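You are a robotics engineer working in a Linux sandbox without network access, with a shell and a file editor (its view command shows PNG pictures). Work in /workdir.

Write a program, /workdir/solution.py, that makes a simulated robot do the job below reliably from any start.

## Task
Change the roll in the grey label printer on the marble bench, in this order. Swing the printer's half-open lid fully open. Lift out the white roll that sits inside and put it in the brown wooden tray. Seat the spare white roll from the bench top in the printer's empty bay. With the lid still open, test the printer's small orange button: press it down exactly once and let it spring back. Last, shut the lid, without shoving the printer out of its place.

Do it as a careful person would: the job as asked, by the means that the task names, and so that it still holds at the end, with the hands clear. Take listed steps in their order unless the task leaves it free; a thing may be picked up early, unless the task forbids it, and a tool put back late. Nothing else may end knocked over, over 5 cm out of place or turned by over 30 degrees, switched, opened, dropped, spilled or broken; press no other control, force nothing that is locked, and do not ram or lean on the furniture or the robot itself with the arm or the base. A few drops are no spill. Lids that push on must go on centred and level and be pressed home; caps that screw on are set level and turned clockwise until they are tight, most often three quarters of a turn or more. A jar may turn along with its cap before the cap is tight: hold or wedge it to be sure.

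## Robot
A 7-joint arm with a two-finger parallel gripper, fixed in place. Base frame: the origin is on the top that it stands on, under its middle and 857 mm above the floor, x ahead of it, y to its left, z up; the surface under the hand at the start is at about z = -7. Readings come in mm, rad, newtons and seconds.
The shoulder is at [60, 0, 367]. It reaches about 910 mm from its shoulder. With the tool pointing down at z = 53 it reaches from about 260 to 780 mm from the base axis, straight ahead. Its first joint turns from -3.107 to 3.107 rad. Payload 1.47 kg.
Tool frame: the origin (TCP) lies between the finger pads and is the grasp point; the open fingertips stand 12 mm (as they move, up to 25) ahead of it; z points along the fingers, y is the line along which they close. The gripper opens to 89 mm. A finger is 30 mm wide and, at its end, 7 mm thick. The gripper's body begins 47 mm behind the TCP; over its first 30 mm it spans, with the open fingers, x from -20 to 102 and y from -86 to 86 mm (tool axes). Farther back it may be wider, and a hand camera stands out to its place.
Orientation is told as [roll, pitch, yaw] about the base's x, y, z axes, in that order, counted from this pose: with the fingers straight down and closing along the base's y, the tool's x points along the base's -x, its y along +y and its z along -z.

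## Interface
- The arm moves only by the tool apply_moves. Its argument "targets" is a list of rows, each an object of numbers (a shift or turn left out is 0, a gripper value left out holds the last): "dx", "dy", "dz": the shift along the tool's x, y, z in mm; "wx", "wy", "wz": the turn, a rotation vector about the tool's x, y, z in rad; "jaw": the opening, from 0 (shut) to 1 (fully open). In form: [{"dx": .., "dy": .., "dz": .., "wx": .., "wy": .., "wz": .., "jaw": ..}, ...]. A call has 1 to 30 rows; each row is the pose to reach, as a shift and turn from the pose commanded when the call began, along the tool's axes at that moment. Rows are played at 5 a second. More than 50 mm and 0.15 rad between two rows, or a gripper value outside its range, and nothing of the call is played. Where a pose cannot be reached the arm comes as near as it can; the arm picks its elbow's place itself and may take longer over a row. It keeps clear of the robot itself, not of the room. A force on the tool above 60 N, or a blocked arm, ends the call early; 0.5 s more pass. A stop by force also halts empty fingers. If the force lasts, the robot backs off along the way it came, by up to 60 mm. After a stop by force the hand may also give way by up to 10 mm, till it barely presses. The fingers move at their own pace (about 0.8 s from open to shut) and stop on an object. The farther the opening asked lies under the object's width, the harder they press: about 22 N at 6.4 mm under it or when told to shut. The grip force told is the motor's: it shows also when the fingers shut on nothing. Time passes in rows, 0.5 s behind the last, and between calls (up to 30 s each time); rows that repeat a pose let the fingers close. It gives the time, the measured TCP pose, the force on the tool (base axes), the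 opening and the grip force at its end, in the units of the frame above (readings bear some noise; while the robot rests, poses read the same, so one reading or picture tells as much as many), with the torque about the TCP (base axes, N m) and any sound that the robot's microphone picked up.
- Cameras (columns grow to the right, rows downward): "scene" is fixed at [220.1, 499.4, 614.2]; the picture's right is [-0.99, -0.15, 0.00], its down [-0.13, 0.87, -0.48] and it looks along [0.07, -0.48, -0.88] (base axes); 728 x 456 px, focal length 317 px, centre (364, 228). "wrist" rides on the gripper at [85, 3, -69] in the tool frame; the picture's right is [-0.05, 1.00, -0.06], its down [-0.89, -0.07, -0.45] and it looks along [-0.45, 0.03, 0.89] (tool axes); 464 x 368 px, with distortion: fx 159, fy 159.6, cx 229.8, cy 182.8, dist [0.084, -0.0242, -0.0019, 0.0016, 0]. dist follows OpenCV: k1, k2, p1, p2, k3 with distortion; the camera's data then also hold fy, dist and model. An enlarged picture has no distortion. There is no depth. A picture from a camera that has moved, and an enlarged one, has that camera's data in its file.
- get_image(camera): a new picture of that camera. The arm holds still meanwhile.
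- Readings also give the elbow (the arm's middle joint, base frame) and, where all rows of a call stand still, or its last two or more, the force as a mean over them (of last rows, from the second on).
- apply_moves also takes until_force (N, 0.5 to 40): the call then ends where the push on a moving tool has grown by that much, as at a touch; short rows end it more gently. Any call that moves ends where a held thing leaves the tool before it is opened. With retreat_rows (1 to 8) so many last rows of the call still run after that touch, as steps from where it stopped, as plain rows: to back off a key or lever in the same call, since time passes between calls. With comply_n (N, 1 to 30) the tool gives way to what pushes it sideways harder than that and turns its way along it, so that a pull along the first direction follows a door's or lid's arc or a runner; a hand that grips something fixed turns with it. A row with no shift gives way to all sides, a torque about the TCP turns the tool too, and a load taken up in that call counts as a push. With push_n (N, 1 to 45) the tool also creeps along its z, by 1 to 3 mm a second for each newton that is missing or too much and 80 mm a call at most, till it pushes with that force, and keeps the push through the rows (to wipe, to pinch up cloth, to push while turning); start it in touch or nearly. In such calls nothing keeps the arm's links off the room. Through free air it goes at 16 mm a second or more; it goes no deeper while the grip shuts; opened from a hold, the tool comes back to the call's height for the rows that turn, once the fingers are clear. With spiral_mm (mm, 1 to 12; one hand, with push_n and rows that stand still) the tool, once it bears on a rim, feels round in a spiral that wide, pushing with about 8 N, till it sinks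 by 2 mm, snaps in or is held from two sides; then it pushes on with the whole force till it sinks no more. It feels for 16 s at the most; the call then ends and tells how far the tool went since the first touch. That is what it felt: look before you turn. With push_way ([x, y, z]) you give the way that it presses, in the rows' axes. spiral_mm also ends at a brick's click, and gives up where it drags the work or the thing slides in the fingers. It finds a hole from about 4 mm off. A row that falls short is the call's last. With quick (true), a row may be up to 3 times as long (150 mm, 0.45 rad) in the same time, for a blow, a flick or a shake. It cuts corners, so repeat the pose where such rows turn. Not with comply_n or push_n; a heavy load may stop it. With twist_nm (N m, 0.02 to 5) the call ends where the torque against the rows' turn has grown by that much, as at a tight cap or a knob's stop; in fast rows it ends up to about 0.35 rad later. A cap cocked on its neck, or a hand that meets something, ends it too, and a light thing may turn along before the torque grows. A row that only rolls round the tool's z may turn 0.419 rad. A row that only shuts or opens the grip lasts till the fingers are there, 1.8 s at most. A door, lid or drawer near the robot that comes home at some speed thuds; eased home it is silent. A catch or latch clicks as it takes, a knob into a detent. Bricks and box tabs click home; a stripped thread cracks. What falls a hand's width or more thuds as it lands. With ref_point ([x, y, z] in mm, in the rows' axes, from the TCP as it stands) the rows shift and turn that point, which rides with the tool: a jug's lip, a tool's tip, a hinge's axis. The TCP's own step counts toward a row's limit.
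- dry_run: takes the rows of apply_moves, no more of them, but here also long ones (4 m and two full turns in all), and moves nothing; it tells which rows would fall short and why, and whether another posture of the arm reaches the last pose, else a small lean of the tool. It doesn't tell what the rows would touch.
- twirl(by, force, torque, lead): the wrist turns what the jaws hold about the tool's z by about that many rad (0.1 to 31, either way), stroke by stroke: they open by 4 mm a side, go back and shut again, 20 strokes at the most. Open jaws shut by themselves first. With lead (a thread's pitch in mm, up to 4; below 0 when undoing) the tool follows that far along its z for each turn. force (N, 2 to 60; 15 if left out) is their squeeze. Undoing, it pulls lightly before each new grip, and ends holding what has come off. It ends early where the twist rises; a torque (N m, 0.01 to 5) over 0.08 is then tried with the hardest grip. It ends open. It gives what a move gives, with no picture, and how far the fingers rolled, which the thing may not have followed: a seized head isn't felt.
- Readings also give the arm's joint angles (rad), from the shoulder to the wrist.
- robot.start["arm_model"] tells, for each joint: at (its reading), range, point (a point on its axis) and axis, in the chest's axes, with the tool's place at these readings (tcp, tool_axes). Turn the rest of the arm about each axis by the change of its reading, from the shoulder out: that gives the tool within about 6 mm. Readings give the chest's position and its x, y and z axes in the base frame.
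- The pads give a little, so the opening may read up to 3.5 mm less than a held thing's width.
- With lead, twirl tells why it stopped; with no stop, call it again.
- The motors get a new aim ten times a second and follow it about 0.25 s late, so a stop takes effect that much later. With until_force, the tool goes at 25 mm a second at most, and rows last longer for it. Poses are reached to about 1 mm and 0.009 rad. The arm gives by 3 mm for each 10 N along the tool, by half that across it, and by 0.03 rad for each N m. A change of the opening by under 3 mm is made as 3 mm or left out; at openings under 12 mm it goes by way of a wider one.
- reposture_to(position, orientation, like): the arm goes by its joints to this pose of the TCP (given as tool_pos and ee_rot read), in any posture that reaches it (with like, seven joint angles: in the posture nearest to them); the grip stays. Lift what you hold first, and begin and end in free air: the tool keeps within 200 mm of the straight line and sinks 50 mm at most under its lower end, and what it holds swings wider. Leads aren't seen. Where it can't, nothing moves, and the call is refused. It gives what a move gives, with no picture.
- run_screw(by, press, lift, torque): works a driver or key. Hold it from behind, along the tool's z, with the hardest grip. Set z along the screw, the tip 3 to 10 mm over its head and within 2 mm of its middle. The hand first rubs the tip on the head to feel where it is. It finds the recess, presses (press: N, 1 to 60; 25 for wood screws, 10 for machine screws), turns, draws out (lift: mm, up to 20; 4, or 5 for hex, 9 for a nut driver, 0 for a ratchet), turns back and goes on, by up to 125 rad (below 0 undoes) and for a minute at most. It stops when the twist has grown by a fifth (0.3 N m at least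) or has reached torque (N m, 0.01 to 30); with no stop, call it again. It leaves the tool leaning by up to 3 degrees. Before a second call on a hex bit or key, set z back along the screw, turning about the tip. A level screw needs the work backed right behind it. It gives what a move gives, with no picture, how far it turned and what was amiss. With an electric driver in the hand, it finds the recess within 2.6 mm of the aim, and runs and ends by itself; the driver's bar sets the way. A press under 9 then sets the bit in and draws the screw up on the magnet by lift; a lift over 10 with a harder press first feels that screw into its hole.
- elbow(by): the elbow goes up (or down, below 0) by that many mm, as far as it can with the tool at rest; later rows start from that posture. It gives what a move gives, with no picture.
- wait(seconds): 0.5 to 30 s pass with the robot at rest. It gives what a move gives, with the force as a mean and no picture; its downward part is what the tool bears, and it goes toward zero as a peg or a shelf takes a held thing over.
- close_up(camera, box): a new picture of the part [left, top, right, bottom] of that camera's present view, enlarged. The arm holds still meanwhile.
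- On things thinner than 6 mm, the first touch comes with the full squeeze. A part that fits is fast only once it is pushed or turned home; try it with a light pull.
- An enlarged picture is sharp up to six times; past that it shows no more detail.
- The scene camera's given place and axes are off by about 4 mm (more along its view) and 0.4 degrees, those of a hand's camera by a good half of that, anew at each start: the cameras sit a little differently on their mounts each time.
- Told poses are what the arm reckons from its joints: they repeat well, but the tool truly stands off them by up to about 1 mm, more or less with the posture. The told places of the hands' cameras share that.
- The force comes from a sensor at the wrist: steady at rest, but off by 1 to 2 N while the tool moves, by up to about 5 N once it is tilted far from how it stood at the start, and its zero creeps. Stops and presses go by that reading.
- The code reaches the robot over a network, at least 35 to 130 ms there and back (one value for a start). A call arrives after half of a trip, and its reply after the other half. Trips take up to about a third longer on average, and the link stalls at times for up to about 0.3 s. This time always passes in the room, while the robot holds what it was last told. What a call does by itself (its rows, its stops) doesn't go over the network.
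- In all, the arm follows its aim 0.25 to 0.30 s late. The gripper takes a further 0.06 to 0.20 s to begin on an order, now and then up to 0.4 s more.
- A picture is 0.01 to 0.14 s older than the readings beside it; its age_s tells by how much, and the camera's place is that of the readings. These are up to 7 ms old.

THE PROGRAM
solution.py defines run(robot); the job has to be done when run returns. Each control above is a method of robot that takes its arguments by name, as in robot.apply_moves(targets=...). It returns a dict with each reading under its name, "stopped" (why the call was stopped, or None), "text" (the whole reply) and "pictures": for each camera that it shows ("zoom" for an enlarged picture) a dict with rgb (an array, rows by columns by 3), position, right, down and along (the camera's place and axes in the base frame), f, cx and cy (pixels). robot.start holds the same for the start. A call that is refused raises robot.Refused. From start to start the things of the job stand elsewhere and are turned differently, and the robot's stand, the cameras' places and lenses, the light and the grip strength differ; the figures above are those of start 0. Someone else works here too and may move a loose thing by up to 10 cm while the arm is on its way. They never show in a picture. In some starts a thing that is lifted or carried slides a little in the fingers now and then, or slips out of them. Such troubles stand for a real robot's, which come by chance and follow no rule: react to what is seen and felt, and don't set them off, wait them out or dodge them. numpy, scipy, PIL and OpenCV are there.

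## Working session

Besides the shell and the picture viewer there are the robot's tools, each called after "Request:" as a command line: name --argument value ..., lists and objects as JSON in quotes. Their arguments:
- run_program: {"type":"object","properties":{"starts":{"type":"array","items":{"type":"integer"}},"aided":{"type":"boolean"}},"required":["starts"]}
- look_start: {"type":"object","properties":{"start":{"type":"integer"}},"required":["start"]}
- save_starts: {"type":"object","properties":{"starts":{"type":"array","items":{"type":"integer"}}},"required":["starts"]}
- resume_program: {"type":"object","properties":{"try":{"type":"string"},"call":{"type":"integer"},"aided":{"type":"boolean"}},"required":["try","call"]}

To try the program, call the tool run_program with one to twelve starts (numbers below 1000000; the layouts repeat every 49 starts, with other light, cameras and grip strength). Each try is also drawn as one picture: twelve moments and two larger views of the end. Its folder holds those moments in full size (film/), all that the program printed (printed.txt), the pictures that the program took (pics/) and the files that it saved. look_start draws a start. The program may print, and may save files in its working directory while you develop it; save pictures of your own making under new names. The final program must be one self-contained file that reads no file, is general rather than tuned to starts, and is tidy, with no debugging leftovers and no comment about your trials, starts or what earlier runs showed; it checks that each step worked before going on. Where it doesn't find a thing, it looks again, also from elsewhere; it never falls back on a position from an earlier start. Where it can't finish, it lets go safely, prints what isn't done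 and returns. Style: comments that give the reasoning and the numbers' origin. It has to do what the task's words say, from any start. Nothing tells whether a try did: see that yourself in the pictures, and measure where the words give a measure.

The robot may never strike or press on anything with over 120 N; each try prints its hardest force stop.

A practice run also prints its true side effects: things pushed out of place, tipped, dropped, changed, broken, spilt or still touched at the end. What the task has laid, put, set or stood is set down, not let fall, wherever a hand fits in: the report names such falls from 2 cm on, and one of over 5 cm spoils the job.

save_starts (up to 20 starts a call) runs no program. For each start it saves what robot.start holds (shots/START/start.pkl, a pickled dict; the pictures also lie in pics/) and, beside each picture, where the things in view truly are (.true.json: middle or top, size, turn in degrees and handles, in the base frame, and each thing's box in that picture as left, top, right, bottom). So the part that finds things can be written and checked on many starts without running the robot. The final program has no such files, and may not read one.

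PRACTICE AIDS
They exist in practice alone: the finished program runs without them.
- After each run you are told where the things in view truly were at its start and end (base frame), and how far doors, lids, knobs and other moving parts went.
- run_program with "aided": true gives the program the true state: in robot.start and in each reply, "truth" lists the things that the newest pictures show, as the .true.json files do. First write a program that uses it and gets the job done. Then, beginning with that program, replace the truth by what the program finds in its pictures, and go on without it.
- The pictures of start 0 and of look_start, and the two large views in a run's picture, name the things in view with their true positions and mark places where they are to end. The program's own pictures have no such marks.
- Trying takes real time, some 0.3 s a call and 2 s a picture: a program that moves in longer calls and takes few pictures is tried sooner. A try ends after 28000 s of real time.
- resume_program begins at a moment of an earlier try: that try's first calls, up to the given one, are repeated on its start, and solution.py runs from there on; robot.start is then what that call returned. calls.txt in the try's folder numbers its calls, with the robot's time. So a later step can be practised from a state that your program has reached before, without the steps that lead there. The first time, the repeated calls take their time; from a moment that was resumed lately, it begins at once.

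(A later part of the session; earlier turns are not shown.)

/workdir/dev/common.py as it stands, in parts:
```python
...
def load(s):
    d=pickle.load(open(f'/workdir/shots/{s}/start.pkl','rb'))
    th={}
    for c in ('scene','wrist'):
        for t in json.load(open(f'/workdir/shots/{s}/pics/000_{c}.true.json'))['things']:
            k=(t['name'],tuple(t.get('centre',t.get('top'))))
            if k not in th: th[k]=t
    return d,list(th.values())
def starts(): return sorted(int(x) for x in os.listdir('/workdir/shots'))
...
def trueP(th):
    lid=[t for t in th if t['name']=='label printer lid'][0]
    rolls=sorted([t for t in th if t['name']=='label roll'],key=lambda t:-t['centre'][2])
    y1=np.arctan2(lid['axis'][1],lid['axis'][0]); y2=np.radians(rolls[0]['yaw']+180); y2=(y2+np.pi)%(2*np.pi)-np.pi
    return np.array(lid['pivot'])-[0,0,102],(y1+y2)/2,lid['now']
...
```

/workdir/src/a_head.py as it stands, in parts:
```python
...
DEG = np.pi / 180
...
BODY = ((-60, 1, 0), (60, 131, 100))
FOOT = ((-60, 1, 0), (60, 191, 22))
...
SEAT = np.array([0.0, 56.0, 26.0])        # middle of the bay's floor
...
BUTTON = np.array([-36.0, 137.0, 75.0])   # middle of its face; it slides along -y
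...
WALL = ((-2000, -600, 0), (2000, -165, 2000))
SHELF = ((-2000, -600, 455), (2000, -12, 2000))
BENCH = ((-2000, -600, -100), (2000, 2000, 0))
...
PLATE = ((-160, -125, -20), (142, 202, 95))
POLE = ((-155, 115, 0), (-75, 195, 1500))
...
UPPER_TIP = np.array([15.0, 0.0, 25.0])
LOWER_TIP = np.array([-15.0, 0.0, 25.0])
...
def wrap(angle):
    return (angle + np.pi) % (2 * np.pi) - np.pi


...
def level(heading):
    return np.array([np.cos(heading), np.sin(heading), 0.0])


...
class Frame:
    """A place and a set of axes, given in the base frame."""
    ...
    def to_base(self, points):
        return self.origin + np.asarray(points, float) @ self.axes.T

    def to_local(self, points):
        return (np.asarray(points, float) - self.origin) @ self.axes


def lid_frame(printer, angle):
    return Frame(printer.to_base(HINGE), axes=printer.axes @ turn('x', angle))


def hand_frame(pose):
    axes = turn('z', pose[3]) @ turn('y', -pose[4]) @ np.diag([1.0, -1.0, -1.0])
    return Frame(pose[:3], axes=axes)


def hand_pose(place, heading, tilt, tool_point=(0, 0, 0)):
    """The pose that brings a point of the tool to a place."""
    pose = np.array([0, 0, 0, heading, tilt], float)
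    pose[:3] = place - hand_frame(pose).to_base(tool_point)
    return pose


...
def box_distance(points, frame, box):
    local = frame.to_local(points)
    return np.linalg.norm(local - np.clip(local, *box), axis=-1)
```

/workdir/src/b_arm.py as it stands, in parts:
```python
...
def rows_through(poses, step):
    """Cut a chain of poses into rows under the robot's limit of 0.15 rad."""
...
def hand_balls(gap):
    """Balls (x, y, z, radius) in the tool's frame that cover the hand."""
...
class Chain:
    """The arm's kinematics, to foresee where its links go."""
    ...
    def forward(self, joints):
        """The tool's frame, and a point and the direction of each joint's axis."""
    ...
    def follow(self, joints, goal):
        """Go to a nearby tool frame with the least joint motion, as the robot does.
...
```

```bash
cd /workdir && cat src/aided.py src/z_debug.py dev/common.py dev/sheet.py
```

```text
TILT=33*DEG
class Job:
    def __init__(s,robot):
        s.robot=robot; s.arm=Arm(robot); s.update(robot.start['truth'])
    def update(s,th):
        s.th=th
        lid=[t for t in th if t['name']=='label printer lid']
        if lid:
            lid=lid[0]; s.P=Frame(np.array(lid['pivot'])-HINGE,np.arctan2(lid['axis'][1],lid['axis'][0])); s.lid=lid['now']*DEG; s.h=s.P.yaw-np.pi/2
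        for t in th:
            if t['name']=='amenity tray' and 'top' in t: s.tray=Frame(np.array(t['top'])-UP*6,t['yaw']*DEG); s.half=np.array(t['size'])/2+12
        s.rolls=[np.array(t['centre']) for t in th if t['name']=='label roll']
    def pic(s,cam,X=None,half=100):
        rep=s.robot.get_image(camera=cam); pic=rep['pictures'][cam]; s.update(rep['truth'])
        import json
        open('meta.jsonl','a').write(json.dumps(dict(cam=cam,pos=list(pic['position']),tool=rep.get('tool_pos',s.arm.tool.origin.tolist()),axes=s.arm.tool.axes.tolist(),gap=s.arm.gap,truth=rep['truth'],tag=s.tag))+'\n')
        if X is not None:
            d=X-pic['position']; z=d@pic['along']; u=np.array([pic['cx']+pic['f']*(d@pic['right'])/z,pic['cy']+pic['f']*(d@pic['down'])/z]); h=half*pic['f']/z; H,W=pic['rgb'].shape[:2]
            try: s.robot.close_up(camera=cam,box=[int(b) for b in (max(0,u[0]-h),max(0,u[1]-h),min(W,u[0]+h),min(H,u[1]+h))])
            except s.robot.Refused as e: print(e)
    def solids(s):
        return [(Frame(),PLATE),(Frame(),POLE)]+[(s.P,b) for b in (BODY,FOOT,WALL,SHELF,BENCH)]+[(lid_frame(s.P,s.lid),b) for b in (LID,TAB)]
    def at(s,X,tilt,tp=(0,0,0)): return hand_pose(s.P.to_base(X),s.h,tilt,tp)
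    def travel(s,goal,height=185,held=False):
        hb=hand_balls(s.arm.gap)
        c,rows=s.arm.route(goal,s.solids(),hb,s.P.origin[2]+height); DEBUG('route',c)
        if rows is None: raise Trouble('no route')
        s.arm.move(*rows); DEBUG('q',s.arm.joints)
    def choose(s,poses,gap):
        import time; t=time.time(); best=(np.inf,None,None)
        for extra,p in poses:
            if extra>best[0]: continue
            c,rows=s.arm.route(shifted(p,UP*60),s.solids(),hand_balls(s.arm.gap),s.P.origin[2]+185,[p],hand_balls(gap))
            if c+extra<best[0]: best=(c+extra,rows,p)
        DEBUG('choose',best[0],best[2],time.time()-t)
        if best[1] is None: raise Trouble('no pose')
        s.arm.move(*best[1]); DEBUG('q',s.arm.joints); return best[2]
    def run(s):
        a=s.arm; s.tag='start'; s.pic('scene',s.P.to_base((0,90,90)),150)
        s.travel(s.at((-110,235,190),58*DEG),250); s.tag='look'; s.pic('wrist',s.P.to_base((0,80,100)),150); s.tag='fingers'; s.pic('wrist',a.tool.to_base((0,0,0)),55)
        a.move(s.at((110,235,190),58*DEG)); s.tag='look'; s.pic('wrist',s.P.to_base((0,80,100)),150)
        L=lambda an,r,t,tilt,tp: hand_pose(lid_frame(s.P,an*DEG).to_base((0,r,t)),s.h,tilt*DEG,tp)
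        an=s.lid/DEG-10
        a.move(L(an,190,0,56,UPPER_TIP),gap=0); a.move(L(an,102,0,56,UPPER_TIP),step=15)
        f0=a.nudge(); a.move(*[L(x,102,0,56,UPPER_TIP) for x in np.linspace(an,101,14)[1:]],step=10); f0=a.nudge()
        n=lid_frame(s.P,105*DEG).axes[:,2]
        for k in range(9):
            f=a.nudge(n*1.5); DEBUG('lid',k,s.P.axes.T@(f-f0),[t['now'] for t in LAST['truth'] if t['name']=='label printer lid'])
            if -(f-f0)@n>1.2: break
        a.move(s.at((0,100,215),56*DEG),s.at((-110,200,200),58*DEG),gap=72); s.tag='open'; s.pic('wrist',s.P.to_base((0,60,110)),160)
        s.lid=LID_STOP
        grip=lambda top,h: hand_pose(top+UP*8-level(h)*5,h,TILT)
        old=min(s.rolls,key=lambda c:np.linalg.norm(c-s.P.to_base(SEAT)))
        g=grip(old+UP*25,s.h); a.move(shifted(g,UP*95),shifted(g,UP*50)); s.tag='bay'; s.pic('wrist',old+UP*25,75)
        DEBUG('touch',a.feel(g,force=4),a.tool.origin-g[:3]); a.set_gap(0); s.tag='held'; s.pic('wrist')
        a.move(shifted(g,UP*105),step=15); s.pic('wrist'); s.pic('scene')
        sh=a.chain.shoulder; v=s.tray.origin-sh; az=np.arctan2(v[1],v[0]); lim=s.half-12-30-12
        loc=s.tray.axes.T@(-level(az)); C=[]
        for k,pull in enumerate((0,35,90)):
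            spot=s.tray.to_base(np.r_[np.clip(loc[:2]*pull,-lim,lim),56])
            C+=[(.15*k,grip(spot,az-o*DEG)) for o in (0,20,40,60,80)]
        g=s.choose(C,80); s.tag='tray'; s.pic('wrist'); s.pic('scene')
        DEBUG('touch',a.feel(shifted(g,-UP*12),force=3),a.tool.origin-g[:3]); a.set_gap(84); a.move(shifted(g,UP*120)); s.tag='placed'; s.pic('wrist'); s.pic('scene')
        new=max(s.rolls,key=lambda c:np.linalg.norm(c-g[:3])); v=new-sh; az=np.arctan2(v[1],v[0])
        g=s.choose([(abs(o-60)/300,grip(new+UP*25,az-o*DEG)) for o in (60,40,80,20,100,0,120,140,-60,-90,-120)],84); s.tag='spare'; s.pic('wrist',new+UP*25,75)
        new=min(s.rolls,key=lambda c:np.linalg.norm(c-g[:3])); g=grip(new+UP*25,g[3]); a.move(shifted(g,UP*60),shifted(g,UP*30))
        DEBUG('touch',a.feel(g,force=4),a.tool.origin-g[:3]); a.set_gap(0)
        g=grip(s.P.to_base(SEAT)+UP*50,s.h); s.travel(shifted(g,UP*101)); s.tag='overbay'; s.pic('wrist')
        DEBUG('touch',a.feel(shifted(g,-UP*12),force=3),a.tool.origin-g[:3]); a.set_gap(70); a.move(shifted(g,UP*70),step=15); s.tag='bay'; s.pic('wrist',g[:3],75)
        a.move(s.at((-36,190,160),45*DEG),gap=0); a.move(s.at(BUTTON+[0,35,0],45*DEG,UPPER_TIP)); s.tag='button'; s.pic('wrist',s.P.to_base(BUTTON+[0,15,0]),45)
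        a.move(s.at(BUTTON+[0,4,0],45*DEG,UPPER_TIP),step=8); f0=a.nudge(); c0=a.clicks; more=0
        for k in range(9):
            f=a.nudge(-s.P.axes[:,1]*1.3); DEBUG('btn',k,s.P.axes.T@(f-f0),a.clicks-c0,[t['now'] for t in LAST['truth'] if t['name']=='print button'])
            if a.clicks>c0:
                more+=1
                if more>2: break
        a.move(s.at(BUTTON+[0,35,0],45*DEG,UPPER_TIP)); a.move(s.at((0,170,265),52*DEG))
        H=LOWER_TIP-[0,0,20]
        p=shifted(L(105,123,8,52,H),UP*9); a.move(shifted(p,-hand_frame(p).axes[:,2]*30),p,step=25); DEBUG('hook',a.joints)
        DEBUG('pull',a.feel(*[L(x,123+(110-x)*.1,8,52,H) for x in np.linspace(102,62,9)],force=5,step=5)); DEBUG([t['now'] for t in LAST['truth'] if t['name']=='label printer lid'])
        a.move(shifted(a.pose,UP*20),L(66,135,25,32,LOWER_TIP),L(66,100,20,32,LOWER_TIP),step=15)
        DEBUG('push',a.feel(*[L(x,100,12,32,LOWER_TIP) for x in np.linspace(62,5,10)],force=5,step=5))
        f0=a.nudge(); c0=a.clicks
        for k in range(14):
            f=a.nudge(-UP*1.6); DEBUG('shut',k,s.P.axes.T@(f-f0),a.clicks-c0,s.P.to_local(a.tool.to_base(LOWER_TIP)),[t['now'] for t in LAST['truth'] if t['name']=='label printer lid'])
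            if (f-f0)[2]>12 and a.clicks>c0: break
        a.move(shifted(a.pose,UP*40),s.at((-110,235,190),58*DEG),gap=89); s.tag='shut'; s.pic('wrist',s.P.to_base((0,80,100)),150)
def run(robot):
    j=Job(robot)
    try: j.run()
    except Trouble as e:
        print('TROUBLE',e); j.tag='trouble'; j.pic('wrist'); j.pic('scene'); j.arm.nudge(); robot.wait(seconds=3); j.arm.move(shifted(j.arm.pose,UP*60),gap=89); j.pic('wrist')
    print(' '*2500)


# ---- debug only
np.set_printoptions(precision=2, suppress=True, linewidth=200)
KNOWN=('time_s','tool_pos','ee_rot','contact_force','wrist_torque','finger_gap','finger_force','joint angles','elbow','chest position','chest axes','mean force',"joints allow a turn about the tool's z of")
LAST={}
def DEBUG_reply(arm,rep):
    extra=[l[:150] for l in rep['text'].split('\n') if l.split(':')[0] not in KNOWN]
    if extra: print('   >> t=%.1f'%rep['time_s'],extra)
    if 'truth' in rep:
        now=[(t['name'][-4:],t.get('centre',t.get('top')),t.get('tilt')) for t in rep['truth'] if t['name']=='label roll' or (t['name']=='amenity tray' and 'top' in t)]
        if now!=LAST.get('now'): print('   tr t=%.1f'%rep['time_s'],'tcp',arm.tool.origin,'gap',arm.gap,now,[arm.tool.to_local(c).round(0) for n,c,_ in now if n=='roll' and np.linalg.norm(arm.tool.to_local(c))<70])
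        LAST['now']=now; LAST['truth']=rep['truth']
def DEBUG(*a): print('#',*a)
import pickle, json, numpy as np, glob, os, cv2
np.set_printoptions(precision=2, suppress=True, linewidth=200)
def load(s):
    d=pickle.load(open(f'/workdir/shots/{s}/start.pkl','rb'))
    th={}
    for c in ('scene','wrist'):
        for t in json.load(open(f'/workdir/shots/{s}/pics/000_{c}.true.json'))['things']:
            k=(t['name'],tuple(t.get('centre',t.get('top'))))
            if k not in th: th[k]=t
    return d,list(th.values())
def starts(): return sorted(int(x) for x in os.listdir('/workdir/shots'))
def loadpic(f):
    f=f[:-4] if f.endswith('.png') else f
    j=json.load(open(f+'.json')); j={k:(np.array(v,float) if isinstance(v,list) else v) for k,v in j.items()}
    j['rgb']=cv2.imread(f+'.png')[:,:,::-1].copy(); return j
def trueP(th):
    lid=[t for t in th if t['name']=='label printer lid'][0]
    rolls=sorted([t for t in th if t['name']=='label roll'],key=lambda t:-t['centre'][2])
    y1=np.arctan2(lid['axis'][1],lid['axis'][0]); y2=np.radians(rolls[0]['yaw']+180); y2=(y2+np.pi)%(2*np.pi)-np.pi
    return np.array(lid['pivot'])-[0,0,102],(y1+y2)/2,lid['now']
def box(x0,x1,y0,y1,z0,z1):
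    c=np.array([[x,y,z] for x in(x0,x1) for y in (y0,y1) for z in (z0,z1)],float)
    return [(c[i],c[j]) for i in range(8) for j in range(i) if bin(i^j).count('1')==1]
def loadrun(run):
    """pictures of a run with their meta"""
    d=f'/workdir/runs/{run}'; M=[json.loads(l) for l in open(d+'/meta.jsonl')]
    fs=sorted(glob.glob(d+'/pics/*.png'))[2:]; out=[]; i=-1
    for f in fs:
        if 'zoom' not in f: i+=1
        out.append((f,M[i]))
    return out
import sys,cv2,numpy as np
out=sys.argv[1]; cols=int(sys.argv[2]); sc=float(sys.argv[3]); fs=sys.argv[4:]
ims=[cv2.imread(f) for f in fs]
ims=[cv2.resize(i,None,fx=sc,fy=sc,interpolation=cv2.INTER_CUBIC if sc>1 else cv2.INTER_AREA) for i in ims]
for i,f in zip(ims,fs): cv2.putText(i,f.split('/')[-1][:-4],(4,14),0,.5,(0,0,255),1)
rows=[]
for j in range(0,len(ims),cols):
    r=ims[j:j+cols]; H=max(i.shape[0] for i in r)
    rows.append(np.hstack([np.pad(i,((0,H-i.shape[0]),(0,0),(0,0))) for i in r]))
W=max(r.shape[1] for r in rows)
cv2.imwrite('/workdir/pics/'+out+'.png',np.vstack([np.pad(r,((0,0),(0,W-r.shape[1]),(0,0))) for r in rows]))
```

```bash
cd /workdir; ls runs; ls runs/008_start3 runs/008_start3/pics; cat runs/008_start3/printed.txt | cut -c1-260 | head -90
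```

```text
002_start1
004_start0
005_start0
006_start0
007_start1
008_start10
008_start19
008_start2
008_start27
008_start3
008_start30
008_start34
008_start5
runs/008_start3:
calls.txt
film
film.png
meta.jsonl
pics
printed.txt
solution.py

runs/008_start3/pics:
000_scene.json
000_scene.png
000_wrist.json
000_wrist.png
001_scene.json
001_scene.png
002_zoom.json
002_zoom.png
006_wrist.json
006_wrist.png
007_zoom.json
007_zoom.png
008_wrist.json
008_wrist.png
009_zoom.json
009_zoom.png
012_wrist.json
012_wrist.png
013_zoom.json
013_zoom.png
038_wrist.json
038_wrist.png
039_zoom.json
039_zoom.png
042_wrist.json
042_wrist.png
043_zoom.json
043_zoom.png
046_wrist.json
046_wrist.png
049_wrist.json
049_wrist.png
050_scene.json
050_scene.png
052_wrist.json
052_wrist.png
053_scene.json
053_scene.png
058_wrist.json
058_wrist.png
059_scene.json
059_scene.png
063_wrist.json
063_wrist.png
064_zoom.json
064_zoom.png
074_wrist.json
074_wrist.png
080_wrist.json
080_wrist.png
081_zoom.json
081_zoom.png
085_wrist.json
085_wrist.png
086_zoom.json
086_zoom.png
153_wrist.json
153_wrist.png
154_zoom.json
154_zoom.png
# route 0.9920826552621858
   tr t=5.2 tcp [408.2 182.1 295.8] gap 88.7 [('roll', [613.0, 114.0, 51.0], 0), ('tray', [620.0, 348.0, 7.0], None), ('roll', [173.0, 316.0, 25.0], 0)] []
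# q [ 0.43  0.17  0.48  2.52 -1.27  1.19  2.65]
# lid 0 [-0.37  0.26 -0.06] [101.0]
# lid 1 [-0.62  0.42 -0.3 ] [101.9]
# lid 2 [-0.22  0.22  0.42] [102.6]
# lid 3 [ 0.18  0.09 -0.47] [103.7]
# lid 4 [-0.46  0.12 -0.46] [104.4]
# lid 5 [-0.41  1.48  0.43] [105.0]
# touch False [-0.37 -0.23  0.2 ]
   tr t=46.7 tcp [608.4 117.7 188.9] gap 59.9 [('roll', [613.0, 114.0, 156.0], 0), ('tray', [620.0, 348.0, 7.0], None), ('roll', [173.0, 316.0, 25.0], 0)] [array([-13.,  -0.,  31.])]
# choose 0.036000000000000004 [615.59 350.36  65.    -0.49   0.58] 0.05796384811401367
   tr t=49.5 tcp [616.4 350.1 125.2] gap 59.9 [('roll', [622.0, 348.0, 92.0], 0), ('tray', [620.0, 348.0, 7.0], None), ('roll', [173.0, 316.0, 25.0], 0)] [array([-13.,  -1.,  31.])]
# q [ 0.42  0.84  0.36  1.55 -1.13  0.89  1.93]
   >> t=53.7 ["stopped in row 17: the force on the tool changed by as much as was asked; the commanded pose now lies on the row's line, as far along as the tool got"]
   tr t=53.7 tcp [616.5 350.8  64.8] gap 59.9 [('roll', [621.0, 349.0, 32.0], 0), ('tray', [621.0, 349.0, 7.0], None), ('roll', [173.0, 316.0, 25.0], 0)] [array([-14.,  -1.,  30.])]
# touch True [ 0.91  0.44 -0.2 ]
   tr t=55.3 tcp [616.4 350.5  64.8] gap 84.1 [('roll', [621.0, 348.0, 32.0], 0), ('tray', [620.0, 349.0, 7.0], None), ('roll', [173.0, 316.0, 25.0], 0)] [array([-14.,   0.,  30.])]
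# choose 1.3679999999999999 [177.92 316.9   58.     3.32   0.58] 0.21796393394470215
# q [-0.39  1.21  1.34  2.34 -0.82  1.16 -1.71]
   tr t=67.9 tcp [177.6 318.1  88.4] gap 84.1 [('roll', [621.0, 348.0, 32.0], 0), ('roll', [173.0, 316.0, 25.0], 0)] [array([-31.,  -2.,  56.])]
# touch False [0.18 0.   0.2 ]
# route 0.784
   tr t=76.7 tcp [379.2 299.8 185.4] gap 59.9 [('roll', [621.0, 348.0, 32.0], 0), ('roll', [381.0, 286.0, 155.0], 33)] [array([-14.,   1.,  30.])]
   tr t=81.9 tcp [570.9 160.  186.4] gap 59.9 [('roll', [621.0, 348.0, 32.0], 0), ('roll', [569.0, 162.0, 153.0], 12)] [array([-14.,  -0.,  30.])]
   tr t=82.9 tcp [609.1 116.9 186.6] gap 59.9 [('roll', [621.0, 348.0, 32.0], 0), ('roll', [613.0, 114.0, 153.0], 1)] [array([-14.,  -1.,  31.])]
# q [-0.13  0.45  0.52  2.03 -1.16  0.8   1.96]
   tr t=88.0 tcp [610.2 116.7  99.6] gap 59.9 [('roll', [621.0, 348.0, 32.0], 0), ('roll', [614.0, 113.0, 67.0], 0)] [array([-13.,   0.,  30.])]
   >> t=89.7 ["stopped in row 6: the force on the tool changed by as much as was asked; the commanded pose now lies on the row's line, as far along as the tool got"]
   tr t=89.7 tcp [610.3 115.8  84.1] gap 59.9 [('roll', [621.0, 348.0, 32.0], 0), ('roll', [614.0, 113.0, 51.0], 0)] [array([-14.,  -1.,  30.])]
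# touch True [ 0.63 -1.1   0.1 ]
# btn 0 [ 0.03  0.14 -0.13] 0 [-0.0]
# btn 1 [0.29 0.11 0.05] 0 [-0.0]
# btn 2 [-0.05  0.12  0.07] 0 [-0.0]
# btn 3 [0.52 0.82 0.35] 0 [0.0]
# btn 4 [-0.27  1.36  0.39] 0 [1.2]
   >> t=108.9 ['heard: click']
# btn 5 [-0.42  1.76  0.25] 1 [2.4]
# btn 6 [-0.67  2.6   0.31] 1 [3.0]
   tr t=112.6 tcp [513.5 159.   82.1] gap 0.0 [('roll', [621.0, 348.0, 32.0], 0), ('roll', [615.0, 112.0, 51.0], 0)] []
# btn 7 [0.2  1.94 0.31] 1 [2.9]
# hook [-0.05  0.47  0.35  1.91 -1.48  0.87  2.09]
   >> t=120.4 ["stopped in row 4: the force on the tool changed by as much as was asked; the commanded pose now lies on the row's line, as far along as the tool got"]
# pull True
# [102.8]
# push False
# shut 0 [ 0.17 -0.06 -0.1 ] 0 [  0.08  98.54 121.15] [102.8]
# shut 1 [ 0.09 -0.19 -0.09] 0 [  0.22  98.39 119.85] [102.8]
# shut 2 [ 0.11 -0.07 -0.18] 0 [  0.21  98.11 117.95] [102.8]
# shut 3 [0.26 0.08 0.03] 0 [  0.36  98.39 116.85] [102.8]
# shut 4 [ 0.29 -0.09 -0.22] 0 [  0.21  98.25 114.75] [102.8]
# shut 5 [ 0.04  0.01 -0.54] 0 [ -0.14  98.47 113.35] [102.8]
# shut 6 [ 0.07 -0.16 -0.14] 0 [ -0.14  98.33 111.65] [102.8]
# shut 7 [ 0.03 -0.22 -0.01] 0 [  0.15  98.61 110.35] [102.8]
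# shut 8 [ 0.11 -0.12  0.2 ] 0 [ -0.21  98.4  108.15] [102.8]
# shut 9 [ 0.13 -0.32 -0.01] 0 [  0.14  98.32 107.05] [102.8]
# shut 10 [ 0.04 -0.14 -0.16] 0 [  0.28  98.18 104.95] [102.8]
# shut 11 [-0.02  0.04 -0.2 ] 0 [  0.14  98.18 103.65] [102.8]
# shut 12 [ 0.43 -0.14 -0.16] 0 [  0.28  98.18 101.65] [102.8]
# shut 13 [ 0.16 -0.01 -0.28] 0 [  0.46  97.11 100.55] [102.8]
                                                                                                                                                                                                                                                                    
```

View /workdir/start0/pics/000_scene.png

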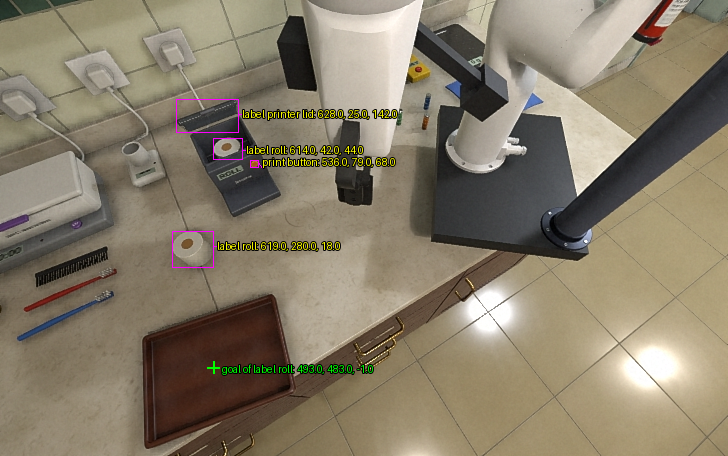

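```bash
cd /workdir && P=runs/008_start3/pics && python3 dev/sheet.py s1 4 0.8 $P/006_wrist.png $P/007_zoom.png $P/009_zoom.png $P/013_zoom.png $P/039_zoom.png $P/042_wrist.png $P/043_zoom.png $P/049_wrist.png $P/052_wrist.png $P/058_wrist.png $P/063_wrist.png $P/086_zoom.png && python3 -c "
import cv2; print(cv2.imread('/workdir/pics/s1.png').shape, cv2.imread('/workdir/runs/008_start3/pics/007_zoom.png').shape)"
```

```text
(897, 1484, 3) (374, 464, 3)
```

View /workdir/pics/s1.png

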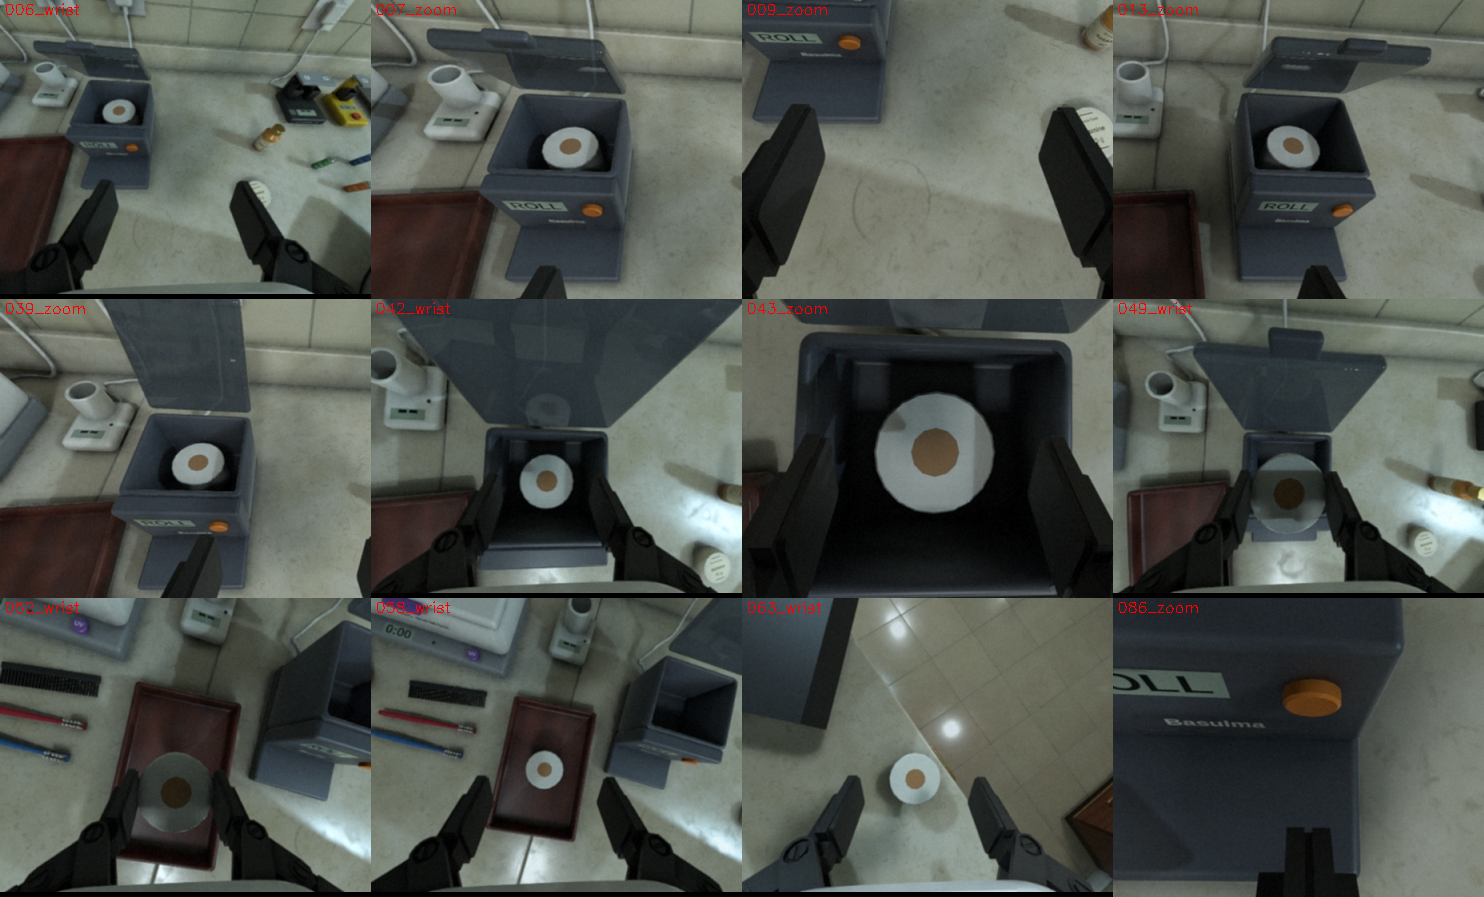

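```bash
cd /workdir && cat > dev/p1.py <<'EOF'
import sys; sys.path.insert(0,'/workdir/dev')
from common import *
exec(open('/workdir/src/a_head.py').read()); exec(open('/workdir/src/b_arm.py').read())
for s in starts():
    d,th=load(s); o,yaw,lid=trueP(th); P=Frame(o,yaw); ch=Chain(d)
    if s==0: print(ch.low,ch.high); t,p,a=ch.forward(ch.rest); print(np.linalg.norm(t.origin-p[5]),np.linalg.norm(p[3]-p[5]),np.linalg.norm(p[3]-p[1]))
    sp=[np.array(t['centre']) for t in th if t['name']=='label roll' and t['centre'][2]<35]
    tr=[np.array(t['top']) for t in th if t['name']=='amenity tray' and 'top' in t]
    pol=lambda X:'(r%4.0f az%4.0f)'%(np.hypot(*(X-ch.shoulder)[:2]),np.degrees(np.arctan2(*(X-ch.shoulder)[1::-1])))
    print(s,'yaw%4.0f'%np.degrees(yaw),'tcpP',P.to_local(d['tool_pos']).round(0),'q1,q7 %.1f %.1f'%(d['joint angles'][0],d['joint angles'][6]),'bay',pol(P.to_base(SEAT)),'spare',sp[0][:2],pol(sp[0]),P.to_local(sp[0])[:2].round(0),'tray',pol(tr[0]) if tr else None)
EOF
python3 dev/p1.py
```

```text
[-3.05 -2.02 -3.05 -0.05 -3.05 -1.66 -3.05] [3.05 2.06 3.05 3.16 3.05 3.11 3.05]
258.26763250550766 351.06742942061715 297.69868995344945
0 yaw  39 tcpP [-119.  473.  384.] q1,q7 0.8 -2.2 bay (r 556 az   4) spare [619. 280.] (r 625 az  27) [154. 237.] tray (r 649 az  48)
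1 yaw   3 tcpP [-181.  223.  460.] q1,q7 -0.7 2.5 bay (r 590 az -35) spare [ 416. -174.] (r 396 az -26) [-119.  226.] tray (r 824 az   0)
2 yaw  43 tcpP [-74. 464. 425.] q1,q7 1.0 -2.1 bay (r 499 az   9) spare [195. 260.] (r 293 az  63) [-140.  431.] tray (r 586 az  47)
3 yaw  47 tcpP [-64. 279. 364.] q1,q7 0.9 -2.5 bay (r 565 az  12) spare [173. 316.] (r 336 az  70) [-154.  515.] tray (r 659 az  32)
4 yaw  43 tcpP [ 42. 307. 460.] q1,q7 0.6 -2.5 bay (r 518 az   8) spare [292. 352.] (r 422 az  57) [-16. 449.] tray (r 641 az  53)
5 yaw  43 tcpP [ 15. 361. 395.] q1,q7 0.7 -2.3 bay (r 553 az  12) spare [327.  56.] (r 273 az  12) [-241.  199.] tray (r 559 az  56)
6 yaw  49 tcpP [-365.   55.  356.] q1,q7 -1.1 2.4 bay (r 566 az  15) spare [252. 108.] (r 220 az  29) [-260.  300.] tray (r 689 az  53)
7 yaw  43 tcpP [-180.  160.  361.] q1,q7 1.3 -2.5 bay (r 538 az   8) spare [370.  26.] (r 311 az   5) [-198.  171.] tray (r 562 az  40)
8 yaw  41 tcpP [-70.  63. 371.] q1,q7 1.6 -2.6 bay (r 513 az   5) spare [345.  34.] (r 287 az   7) [-176.  199.] tray (r 738 az  44)
9 yaw  42 tcpP [-66. 387. 371.] q1,q7 0.7 -2.5 bay (r 594 az   6) spare [292. 141.] (r 272 az  31) [-214.  354.] tray (r 784 az  44)
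10 yaw  41 tcpP [-161.  168.  457.] q1,q7 1.4 -2.4 bay (r 529 az  11) spare [189. 220.] (r 255 az  60) [-215.  403.] tray (r 764 az  47)
11 yaw  44 tcpP [-128.  231.  423.] q1,q7 1.2 -2.4 bay (r 531 az  10) spare [278. 406.] (r 461 az  62) [ -2. 494.] tray (r 625 az  47)
12 yaw   2 tcpP [-259.   84.  364.] q1,q7 -1.2 2.0 bay (r 528 az -37) spare [ 534. -111.] (r 487 az -13) [ 57. 259.] tray (r 638 az   5)
13 yaw  51 tcpP [-198.  191.  431.] q1,q7 1.2 -2.4 bay (r 575 az  22) spare [295. 458.] (r 515 az  63) [  3. 445.] tray (r 778 az  52)
14 yaw  40 tcpP [-177.  189.  449.] q1,q7 1.4 -2.5 bay (r 586 az   6) spare [407. 333.] (r 481 az  44) [ -5. 418.] tray (r 780 az  42)
15 yaw  39 tcpP [-265.   77.  400.] q1,q7 -0.5 2.8 bay (r 547 az   8) spare [236. 220.] (r 282 az  51) [-191.  401.] tray (r 663 az  31)
16 yaw  39 tcpP [ 16. 356. 401.] q1,q7 0.7 -2.4 bay (r 519 az   7) spare [217. 197.] (r 252 az  51) [-194.  386.] tray (r 770 az  46)
17 yaw  49 tcpP [-356.   82.  432.] q1,q7 -1.6 2.2 bay (r 586 az  14) spare [333. 339.] (r 435 az  51) [-44. 410.] tray (r 781 az  48)
18 yaw  50 tcpP [-364.   73.  447.] q1,q7 -0.6 2.6 bay (r 558 az  11) spare [438. 250.] (r 453 az  33) [ -4. 275.] tray (r 733 az  50)
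19 yaw  47 tcpP [-187.   77.  378.] q1,q7 1.6 -2.4 bay (r 566 az  16) spare [189. 205.] (r 242 az  58) [-247.  393.] tray (r 703 az  53)
20 yaw  43 tcpP [-171.  164.  437.] q1,q7 1.4 -2.4 bay (r 548 az   9) spare [344. 112.] (r 305 az  22) [-170.  252.] tray (r 513 az  46)
21 yaw  51 tcpP [ 46. 420. 463.] q1,q7 1.0 -2.1 bay (r 534 az  19) spare [368.  99.] (r 324 az  18) [-180.  165.] tray (r 645 az  54)
22 yaw  47 tcpP [-270.   80.  465.] q1,q7 -1.6 2.2 bay (r 549 az  12) spare [362.  55.] (r 307 az  10) [-204.  187.] tray (r 582 az  47)
23 yaw  49 tcpP [-156.  209.  396.] q1,q7 1.2 -2.4 bay (r 548 az  15) spare [331. 517.] (r 584 az  62) [112. 496.] tray (r 777 az  52)
24 yaw  43 tcpP [-95. 359. 454.] q1,q7 0.8 -2.4 bay (r 592 az   8) spare [362. 107.] (r 320 az  20) [-191.  268.] tray (r 701 az  31)
25 yaw   3 tcpP [-142.  351.  412.] q1,q7 1.3 -2.4 bay (r 546 az -32) spare [491.  20.] (r 432 az   3) [-18. 362.] tray (r 623 az  11)
26 yaw  50 tcpP [-124.  159.  388.] q1,q7 1.2 -2.5 bay (r 556 az  22) spare [192. 290.] (r 319 az  66) [-185.  399.] tray (r 524 az  55)
27 yaw  45 tcpP [ 46. 426. 420.] q1,q7 0.7 -2.3 bay (r 539 az   4) spare [455.  17.] (r 395 az   2) [-116.  141.] tray (r 600 az  50)
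28 yaw  44 tcpP [-217.   85.  379.] q1,q7 0.9 -2.8 bay (r 515 az  10) spare [274. 324.] (r 388 az  57) [-51. 425.] tray (r 585 az  50)
29 yaw  48 tcpP [-96. 187. 381.] q1,q7 1.1 -2.4 bay (r 484 az  15) spare [299.  48.] (r 244 az  11) [-208.  178.] tray (r 534 az  56)
30 yaw -42 tcpP [-16. 574. 436.] q1,q7 -0.7 2.6 bay (r 627 az -86) spare [ 235. -478.] (r 509 az -70) [ -3. 252.] tray (r 843 az -49)
31 yaw  40 tcpP [-153.  525.  393.] q1,q7 0.9 -2.1 bay (r 587 az   4) spare [397.  33.] (r 339 az   6) [-194.  210.] tray (r 533 az  46)
32 yaw   6 tcpP [-360.  111.  392.] q1,q7 -1.5 1.7 bay (r 528 az -37) spare [ 238. -141.] (r 227 az -38) [-226.  255.] tray (r 703 az   6)
33 yaw  40 tcpP [-161.  198.  451.] q1,q7 1.2 -2.5 bay (r 548 az   9) spare [339. 355.] (r 451 az  52) [-27. 434.] tray (r 805 az  46)
34 yaw -39 tcpP [ -7. 255. 393.] q1,q7 -1.0 2.2 bay (r 522 az -76) spare [218. -58.] (r 168 az -20) [-257.  423.] tray (r 815 az -33)
35 yaw  46 tcpP [-155.  487.  450.] q1,q7 0.9 -2.1 bay (r 577 az  10) spare [631. 251.] (r 624 az  24) [110. 159.] tray (r 806 az  46)
36 yaw  45 tcpP [-139.  512.  455.] q1,q7 1.0 -2.0 bay (r 582 az  11) spare [495. 281.] (r 518 az  33) [ 22. 270.] tray (r 769 az  44)
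37 yaw  42 tcpP [-331.   94.  437.] q1,q7 -0.6 2.7 bay (r 585 az   6) spare [365. 254.] (r 397 az  40) [-79. 381.] tray (r 611 az  48)
38 yaw  50 tcpP [-45. 187. 386.] q1,q7 0.5 -2.6 bay (r 545 az  22) spare [366. 180.] (r 355 az  30) [-145.  197.] tray (r 832 az  60)
```

```bash
cd /workdir && cat > dev/p1.py <<'EOF'
import sys; sys.path.insert(0,'/workdir/dev')
from common import *
exec(open('/workdir/src/a_head.py').read()); exec(open('/workdir/src/b_arm.py').read())
for s in starts()[:24]:
    d,th=load(s); o,yaw,lid=trueP(th); P=Frame(o,yaw); ch=Chain(d)
    print(s,np.array(d['joint angles']),np.array(d['elbow']).round(0),np.array(d['tool_pos']).round(0),np.array(d['ee_rot']))
EOF
python3 dev/p1.py; cat runs/008_start2/printed.txt | cut -c1-200 | head -3
```

```text
0 [ 0.78 -0.44  0.16  2.32  0.07  1.26 -2.24] [ -2. -49. 654.] [258. 289. 376.] [0. 0. 0.]
1 [-0.73 -0.45  0.14  2.09  0.06  1.49  2.53] [  5.  59. 654.] [ 354. -180.  457.] [-0.  0.  0.]
2 [ 1.   -0.38  0.1   2.14  0.04  1.39 -2.06] [ 23. -49. 658.] [220. 330. 424.] [0. 0. 0.]
3 [ 0.93 -0.23 -0.33  2.16 -0.08  1.2  -2.51] [ 62. -25. 664.] [407. 220. 364.] [ 0.  0. -0.]
4 [ 0.55 -0.03  0.11  1.71  0.    1.45 -2.49] [ 95.  28. 661.] [432. 288. 451.] [0. 0. 0.]
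5 [ 0.67  0.04  0.13  1.82 -0.01  1.29 -2.34] [106.  45. 658.] [403. 350. 389.] [-0.  0. -0.]
6 [-1.13 -0.59  0.61  2.41  0.34  1.25  2.42] [ 33. 128. 634.] [ 369. -132.  349.] [ 0.  0. -0.]
7 [ 1.26 -0.87 -0.86  2.36 -0.62  1.46 -2.45] [  36. -205.  582.] [391.  30. 360.] [0. 0. 0.]
8 [ 1.63 -0.66 -1.3   1.97 -0.64  1.42 -2.63] [ 121. -166.  606.] [513.   1. 368.] [0. 0. 0.]
9 [ 0.67 -0.2   0.01  2.15  0.    1.2  -2.45] [ 53.  -4. 665.] [380. 264. 364.] [0. 0. 0.]
10 [ 1.41 -0.78 -0.74  2.09 -0.5   1.67 -2.36] [  66. -183.  602.] [384.  78. 456.] [-0.  0.  0.]
11 [ 1.16 -0.61 -0.57  2.24 -0.31  1.44 -2.43] [  33. -131.  633.] [369. 129. 415.] [-0.  0.  0.]
12 [-1.17 -0.47  0.09  2.4   0.04  1.22  2.04] [ 30.  81. 652.] [ 223. -296.  358.] [0. 0. 0.]
13 [ 1.19 -0.6  -0.56  2.2  -0.3   1.47 -2.4 ] [  38. -129.  634.] [365. 142. 428.] [0. 0. 0.]
14 [ 1.44 -0.77 -0.87  2.05 -0.56  1.64 -2.45] [  76. -184.  601.] [422.  47. 442.] [0. 0. 0.]
15 [-0.46 -0.51  0.18  2.32  0.09  1.32  2.82] [-23.  52. 648.] [384. -77. 391.] [0. 0. 0.]
16 [ 0.66 -0.08  0.07  1.92  0.01  1.29 -2.41] [ 81.  21. 663.] [399. 306. 398.] [0. 0. 0.]
17 [-1.62 -0.9   0.81  2.18  0.61  1.65  2.17] [108. 204. 578.] [ 375. -112.  423.] [ 0. -0. -0.]
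18 [-0.61 -0.48  0.1   2.15  0.04  1.47  2.62] [-10.  55. 651.] [ 360. -156.  446.] [0. 0. 0.]
19 [ 1.58 -0.84 -1.1   2.12 -0.73  1.5  -2.43] [ 108. -201.  581.] [462.  34. 370.] [ 0.  0. -0.]
20 [ 1.42 -0.84 -0.83  2.12 -0.58  1.65 -2.4 ] [  69. -198.  589.] [403.  47. 433.] [0. 0. 0.]
21 [ 0.99  0.09  0.07  1.55 -0.01  1.5  -2.09] [100.  68. 654.] [310. 435. 462.] [0. 0. 0.]
22 [-1.65 -0.96  0.82  2.04  0.67  1.81  2.23] [115. 216. 564.] [395. -66. 457.] [0. 0. 0.]
23 [ 1.19 -0.63 -0.62  2.31 -0.36  1.37 -2.4 ] [  37. -140.  629.] [371. 126. 387.] [0. 0. 0.]
# route inf
TROUBLE no route
   tr t=1.3 tcp [220.5 329.6 424.3] gap 88.9 [('roll', [553.0, 81.0, 50.0], 0), ('tray', [461.0, 428.0, 5.0], None), ('roll', [195.0, 260.0, 24.0], 0)] []
```

```bash
cd /workdir && cat > dev/p2.py <<'EOF'
import sys; sys.path.insert(0,'/workdir/dev')
from common import *
exec(open('/workdir/src/a_head.py').read()); exec(open('/workdir/src/b_arm.py').read())
COLUMN=((-70,-70,0),(70,70,330))
def sim(ch,q,poses,solids,gap=89):
    hb=hand_balls(gap); sv=9; sp=9; lr=999; hr=999; dq=0
    for r in rows_through(poses,35):
        f=hand_frame(r); q2,miss,links=ch.follow(q,f); dq=max(dq,abs(q2-q).max()); q=q2
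        if miss>1.5: return q,None
        tool,pts,ax=ch.forward(q); J=np.vstack([np.cross(ax,tool.origin-pts).T/300,ax.T]); sv=min(sv,np.linalg.svd(J)[1][-1])
        sp=min(sp,np.minimum(q-ch.low,ch.high-q).min())
        lr=min(lr,min((box_distance(links[:,:3],*s)-links[:,3]).min() for s in solids))
        hr=min(hr,min((box_distance(f.to_base(hb[:,:3]),*s)-hb[:,3]).min() for s in solids))
    return q,np.array([sv,sp,dq,lr,hr])
def elbowup(ch,q):
    goal=ch.forward(q)[0]
    for k in range(60):
        tool,pts,ax=ch.forward(q); J=np.vstack([np.cross(ax,tool.origin-pts).T/300,ax.T]); n=np.linalg.svd(J)[2][-1]
        c=[ch.follow(q+s*n,goal)[0] for s in (0,.05,-.05)]; i=np.argmax([ch.forward(x)[1][3][2] for x in c]); q=c[i]
        if i==0: break
    return q
if __name__=='__main__':
  for s in starts()[::2]:
    d,th=load(s); o,yaw,lid=trueP(th); P=Frame(o,yaw); ch=Chain(d); h=yaw-np.pi/2
    solids=[(Frame(),PLATE),(Frame(),POLE),(Frame(),COLUMN)]+[(P,b) for b in (BODY,FOOT,WALL,SHELF,BENCH)]
    az=lambda X:np.arctan2(*(X[:3]-ch.shoulder)[1::-1])
    q=elbowup(ch,np.array(d['joint angles'])); p0=np.r_[d['tool_pos'],0,0]; p0[3]=az(p0)-(q[6]+wrap(az(p0)-np.pi-q[6]))
    hub=hand_pose(P.to_base((-60,235,190)),h+15*DEG,55*DEG)
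    via=np.r_[ch.shoulder[:2]+400*level(az(hub))[:2],280,az(hub),0]
    q,r=sim(ch,q,[p0,via,via+[0,0,0,0,45*DEG],hub],solids); print(s,'hub',q,r)
    L=lambda an,r,t,tilt,tp: hand_pose(lid_frame(P,an*DEG).to_base((0,r,t)),h,tilt*DEG,tp)
    for n,p in (('look2',hand_pose(P.to_base((110,235,190)),h,55*DEG)),('open',L(105,102,0,56,UPPER_TIP)),('bay',hand_pose(P.to_base((0,60,120)),h,33*DEG)),('btn',hand_pose(P.to_base(BUTTON),h,45*DEG,UPPER_TIP)),('hook',L(115,112,12,35,LOWER_TIP-[0,0,30]))):
        if s%8==0: print('     ',n,*sim(ch,q,[hub,p],solids))
EOF
python3 dev/p2.py
```

```text
0 hub [-1.09 -0.31  1.98  2.82  1.13 -0.53 -0.06] None
      look2 [-0.54 -0.47  1.63  2.69  0.99  0.36  0.89] None
      open [-1.02 -1.05  1.79  2.71  0.36  0.01  1.5 ] None
      bay [-1.11 -1.05  1.82  2.64  0.28  0.1   1.35] None
      btn [-1.16 -1.14  1.88  2.65  0.3   0.04  1.4 ] None
      hook [-1.06 -1.04  1.72  2.68  0.09  0.08  1.47] None
2 hub [-0.51 -1.39  1.85  2.71  0.94  0.54  1.03] [  0.14   0.12   0.41 -70.   121.96]
4 hub [-0.87 -0.57  2.    2.77  1.45 -0.37 -0.05] None
6 hub [-0.8  -0.43  1.85  2.83  0.99 -0.43  0.1 ] None
8 hub [ 0.55  0.61  0.52  2.46  1.63 -1.25 -0.14] [ 0.11  0.06  0.26 18.47 26.67]
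      look2 [ 0.63  1.13  0.46  1.25  1.79 -1.5  -0.75] [  0.23   0.16   0.33 126.48 115.85]
      open [ 0.24  0.76  0.26  1.89  1.56 -1.08 -0.62] [  0.29   0.44   0.13 119.75  77.92]
      bay [ 0.1   0.81  0.43  1.83  1.83 -0.89 -0.84] [  0.25   0.49   0.16 112.2    2.6 ]
      btn [ 0.41  0.9   0.4   2.11  1.62 -1.09 -0.21] [ 0.31  0.44  0.1  99.4  16.38]
      hook [-0.1   0.82  0.44  1.44  2.   -0.93 -1.39] [ 0.23  0.48  0.23 60.23 32.85]
10 hub [ 0.91 -0.39 -0.14  2.95  0.87 -0.3  -0.69] None
12 hub [-1.54 -0.9   1.93  2.78  1.42 -0.09  0.19] None
14 hub [ 0.81  0.66  0.13  2.18  1.71 -1.05 -0.37] [  0.1    0.17   0.4   34.18 121.96]
16 hub [-0.65 -1.45  1.84  2.63  0.97  0.57  0.99] [  0.13   0.13   0.44 -70.   121.96]
      look2 [-1.26 -1.6   1.69  1.81  0.72  1.    1.28] [  0.38   0.43   0.19 -23.55 115.85]
      open [-1.55 -1.47  1.82  2.2   1.01  0.42  0.75] [  0.3    0.56   0.13 -22.83  77.92]
      bay [-1.62 -1.23  1.95  2.17  1.13  0.55  0.59] [  0.31   0.58   0.17 -18.21   2.6 ]
      btn [-1.17 -1.46  2.03  2.34  1.11  0.56  1.  ] [  0.33   0.57   0.13 -23.36  16.38]
      hook [-1.94 -1.15  1.85  1.98  1.02  0.58  0.4 ] [  0.29   0.55   0.15 -21.56  32.85]
18 hub [-0.87 -0.81  1.98  2.68  1.52 -0.19 -0.01] None
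20 hub [ 0.84 -0.39 -0.15  2.95  0.86 -0.3  -0.69] None
22 hub [-0.7  -1.33  1.89  2.62  0.94  0.38  0.94] [  0.13   0.13   0.48 -62.71  25.67]
24 hub [ 0.24  0.83  0.77  2.19  1.43 -1.45 -0.39] [  0.11   0.14   0.4   72.04 121.96]
      look2 [ 0.64  1.39  0.63  0.73  1.55 -1.59 -1.06] None
      open [ 0.1   1.07  0.57  1.37  1.45 -1.28 -0.94] [  0.24   0.24   0.19 133.77  77.92]
      bay [ 0.01  1.15  0.74  1.31  1.69 -1.17 -1.12] [  0.22   0.29   0.23 127.54   2.6 ]
      btn [ 0.2   1.14  0.66  1.73  1.48 -1.31 -0.51] [  0.31   0.24   0.13 132.33  16.38]
      hook [-0.02  1.28  0.8   0.66  1.75 -1.24 -1.72] None
26 hub [ 0.85  0.75  0.45  2.06  1.73 -1.3  -0.37] [  0.1    0.17   0.27  60.11 119.71]
28 hub [ 0.17 -0.46  0.55  2.84  1.14  0.08 -0.85] None
30 hub [-1.72 -0.39  0.15  2.95 -0.87 -0.3   0.7 ] None
32 hub [-0.58  0.73  0.84  2.6   1.37 -1.47 -0.13] [  0.13   0.13   0.38 -35.98  40.32]
      look2 [-0.28  1.12  0.72  1.49  1.55 -1.59 -0.66] [  0.29   0.07   0.28 172.78 115.85]
      open [-0.77  0.85  0.59  1.9   1.32 -1.22 -0.67] [  0.32   0.24   0.14 124.    77.92]
      bay [-0.88  0.92  0.74  1.86  1.58 -1.03 -0.86] [  0.27   0.29   0.18 108.24   2.6 ]
      btn [-0.63  1.01  0.67  2.2   1.34 -1.3  -0.23] [  0.36   0.23   0.11 140.36  16.38]
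      hook [-0.98  0.96  0.75  1.37  1.76 -1.05 -1.45] [ 0.22  0.29  0.26 56.13 32.85]
34 hub [-2.12 -1.21  1.89  2.75  0.81  0.28  1.07] [  0.14   0.12   0.46  26.18 121.96]
36 hub [-0.89 -0.48  1.83  2.83  0.88 -0.39  0.21] None
38 hub [ 0.57  0.89  0.76  2.13  1.57 -1.52 -0.3 ] [  0.11   0.14   0.4   55.77 121.96]
```

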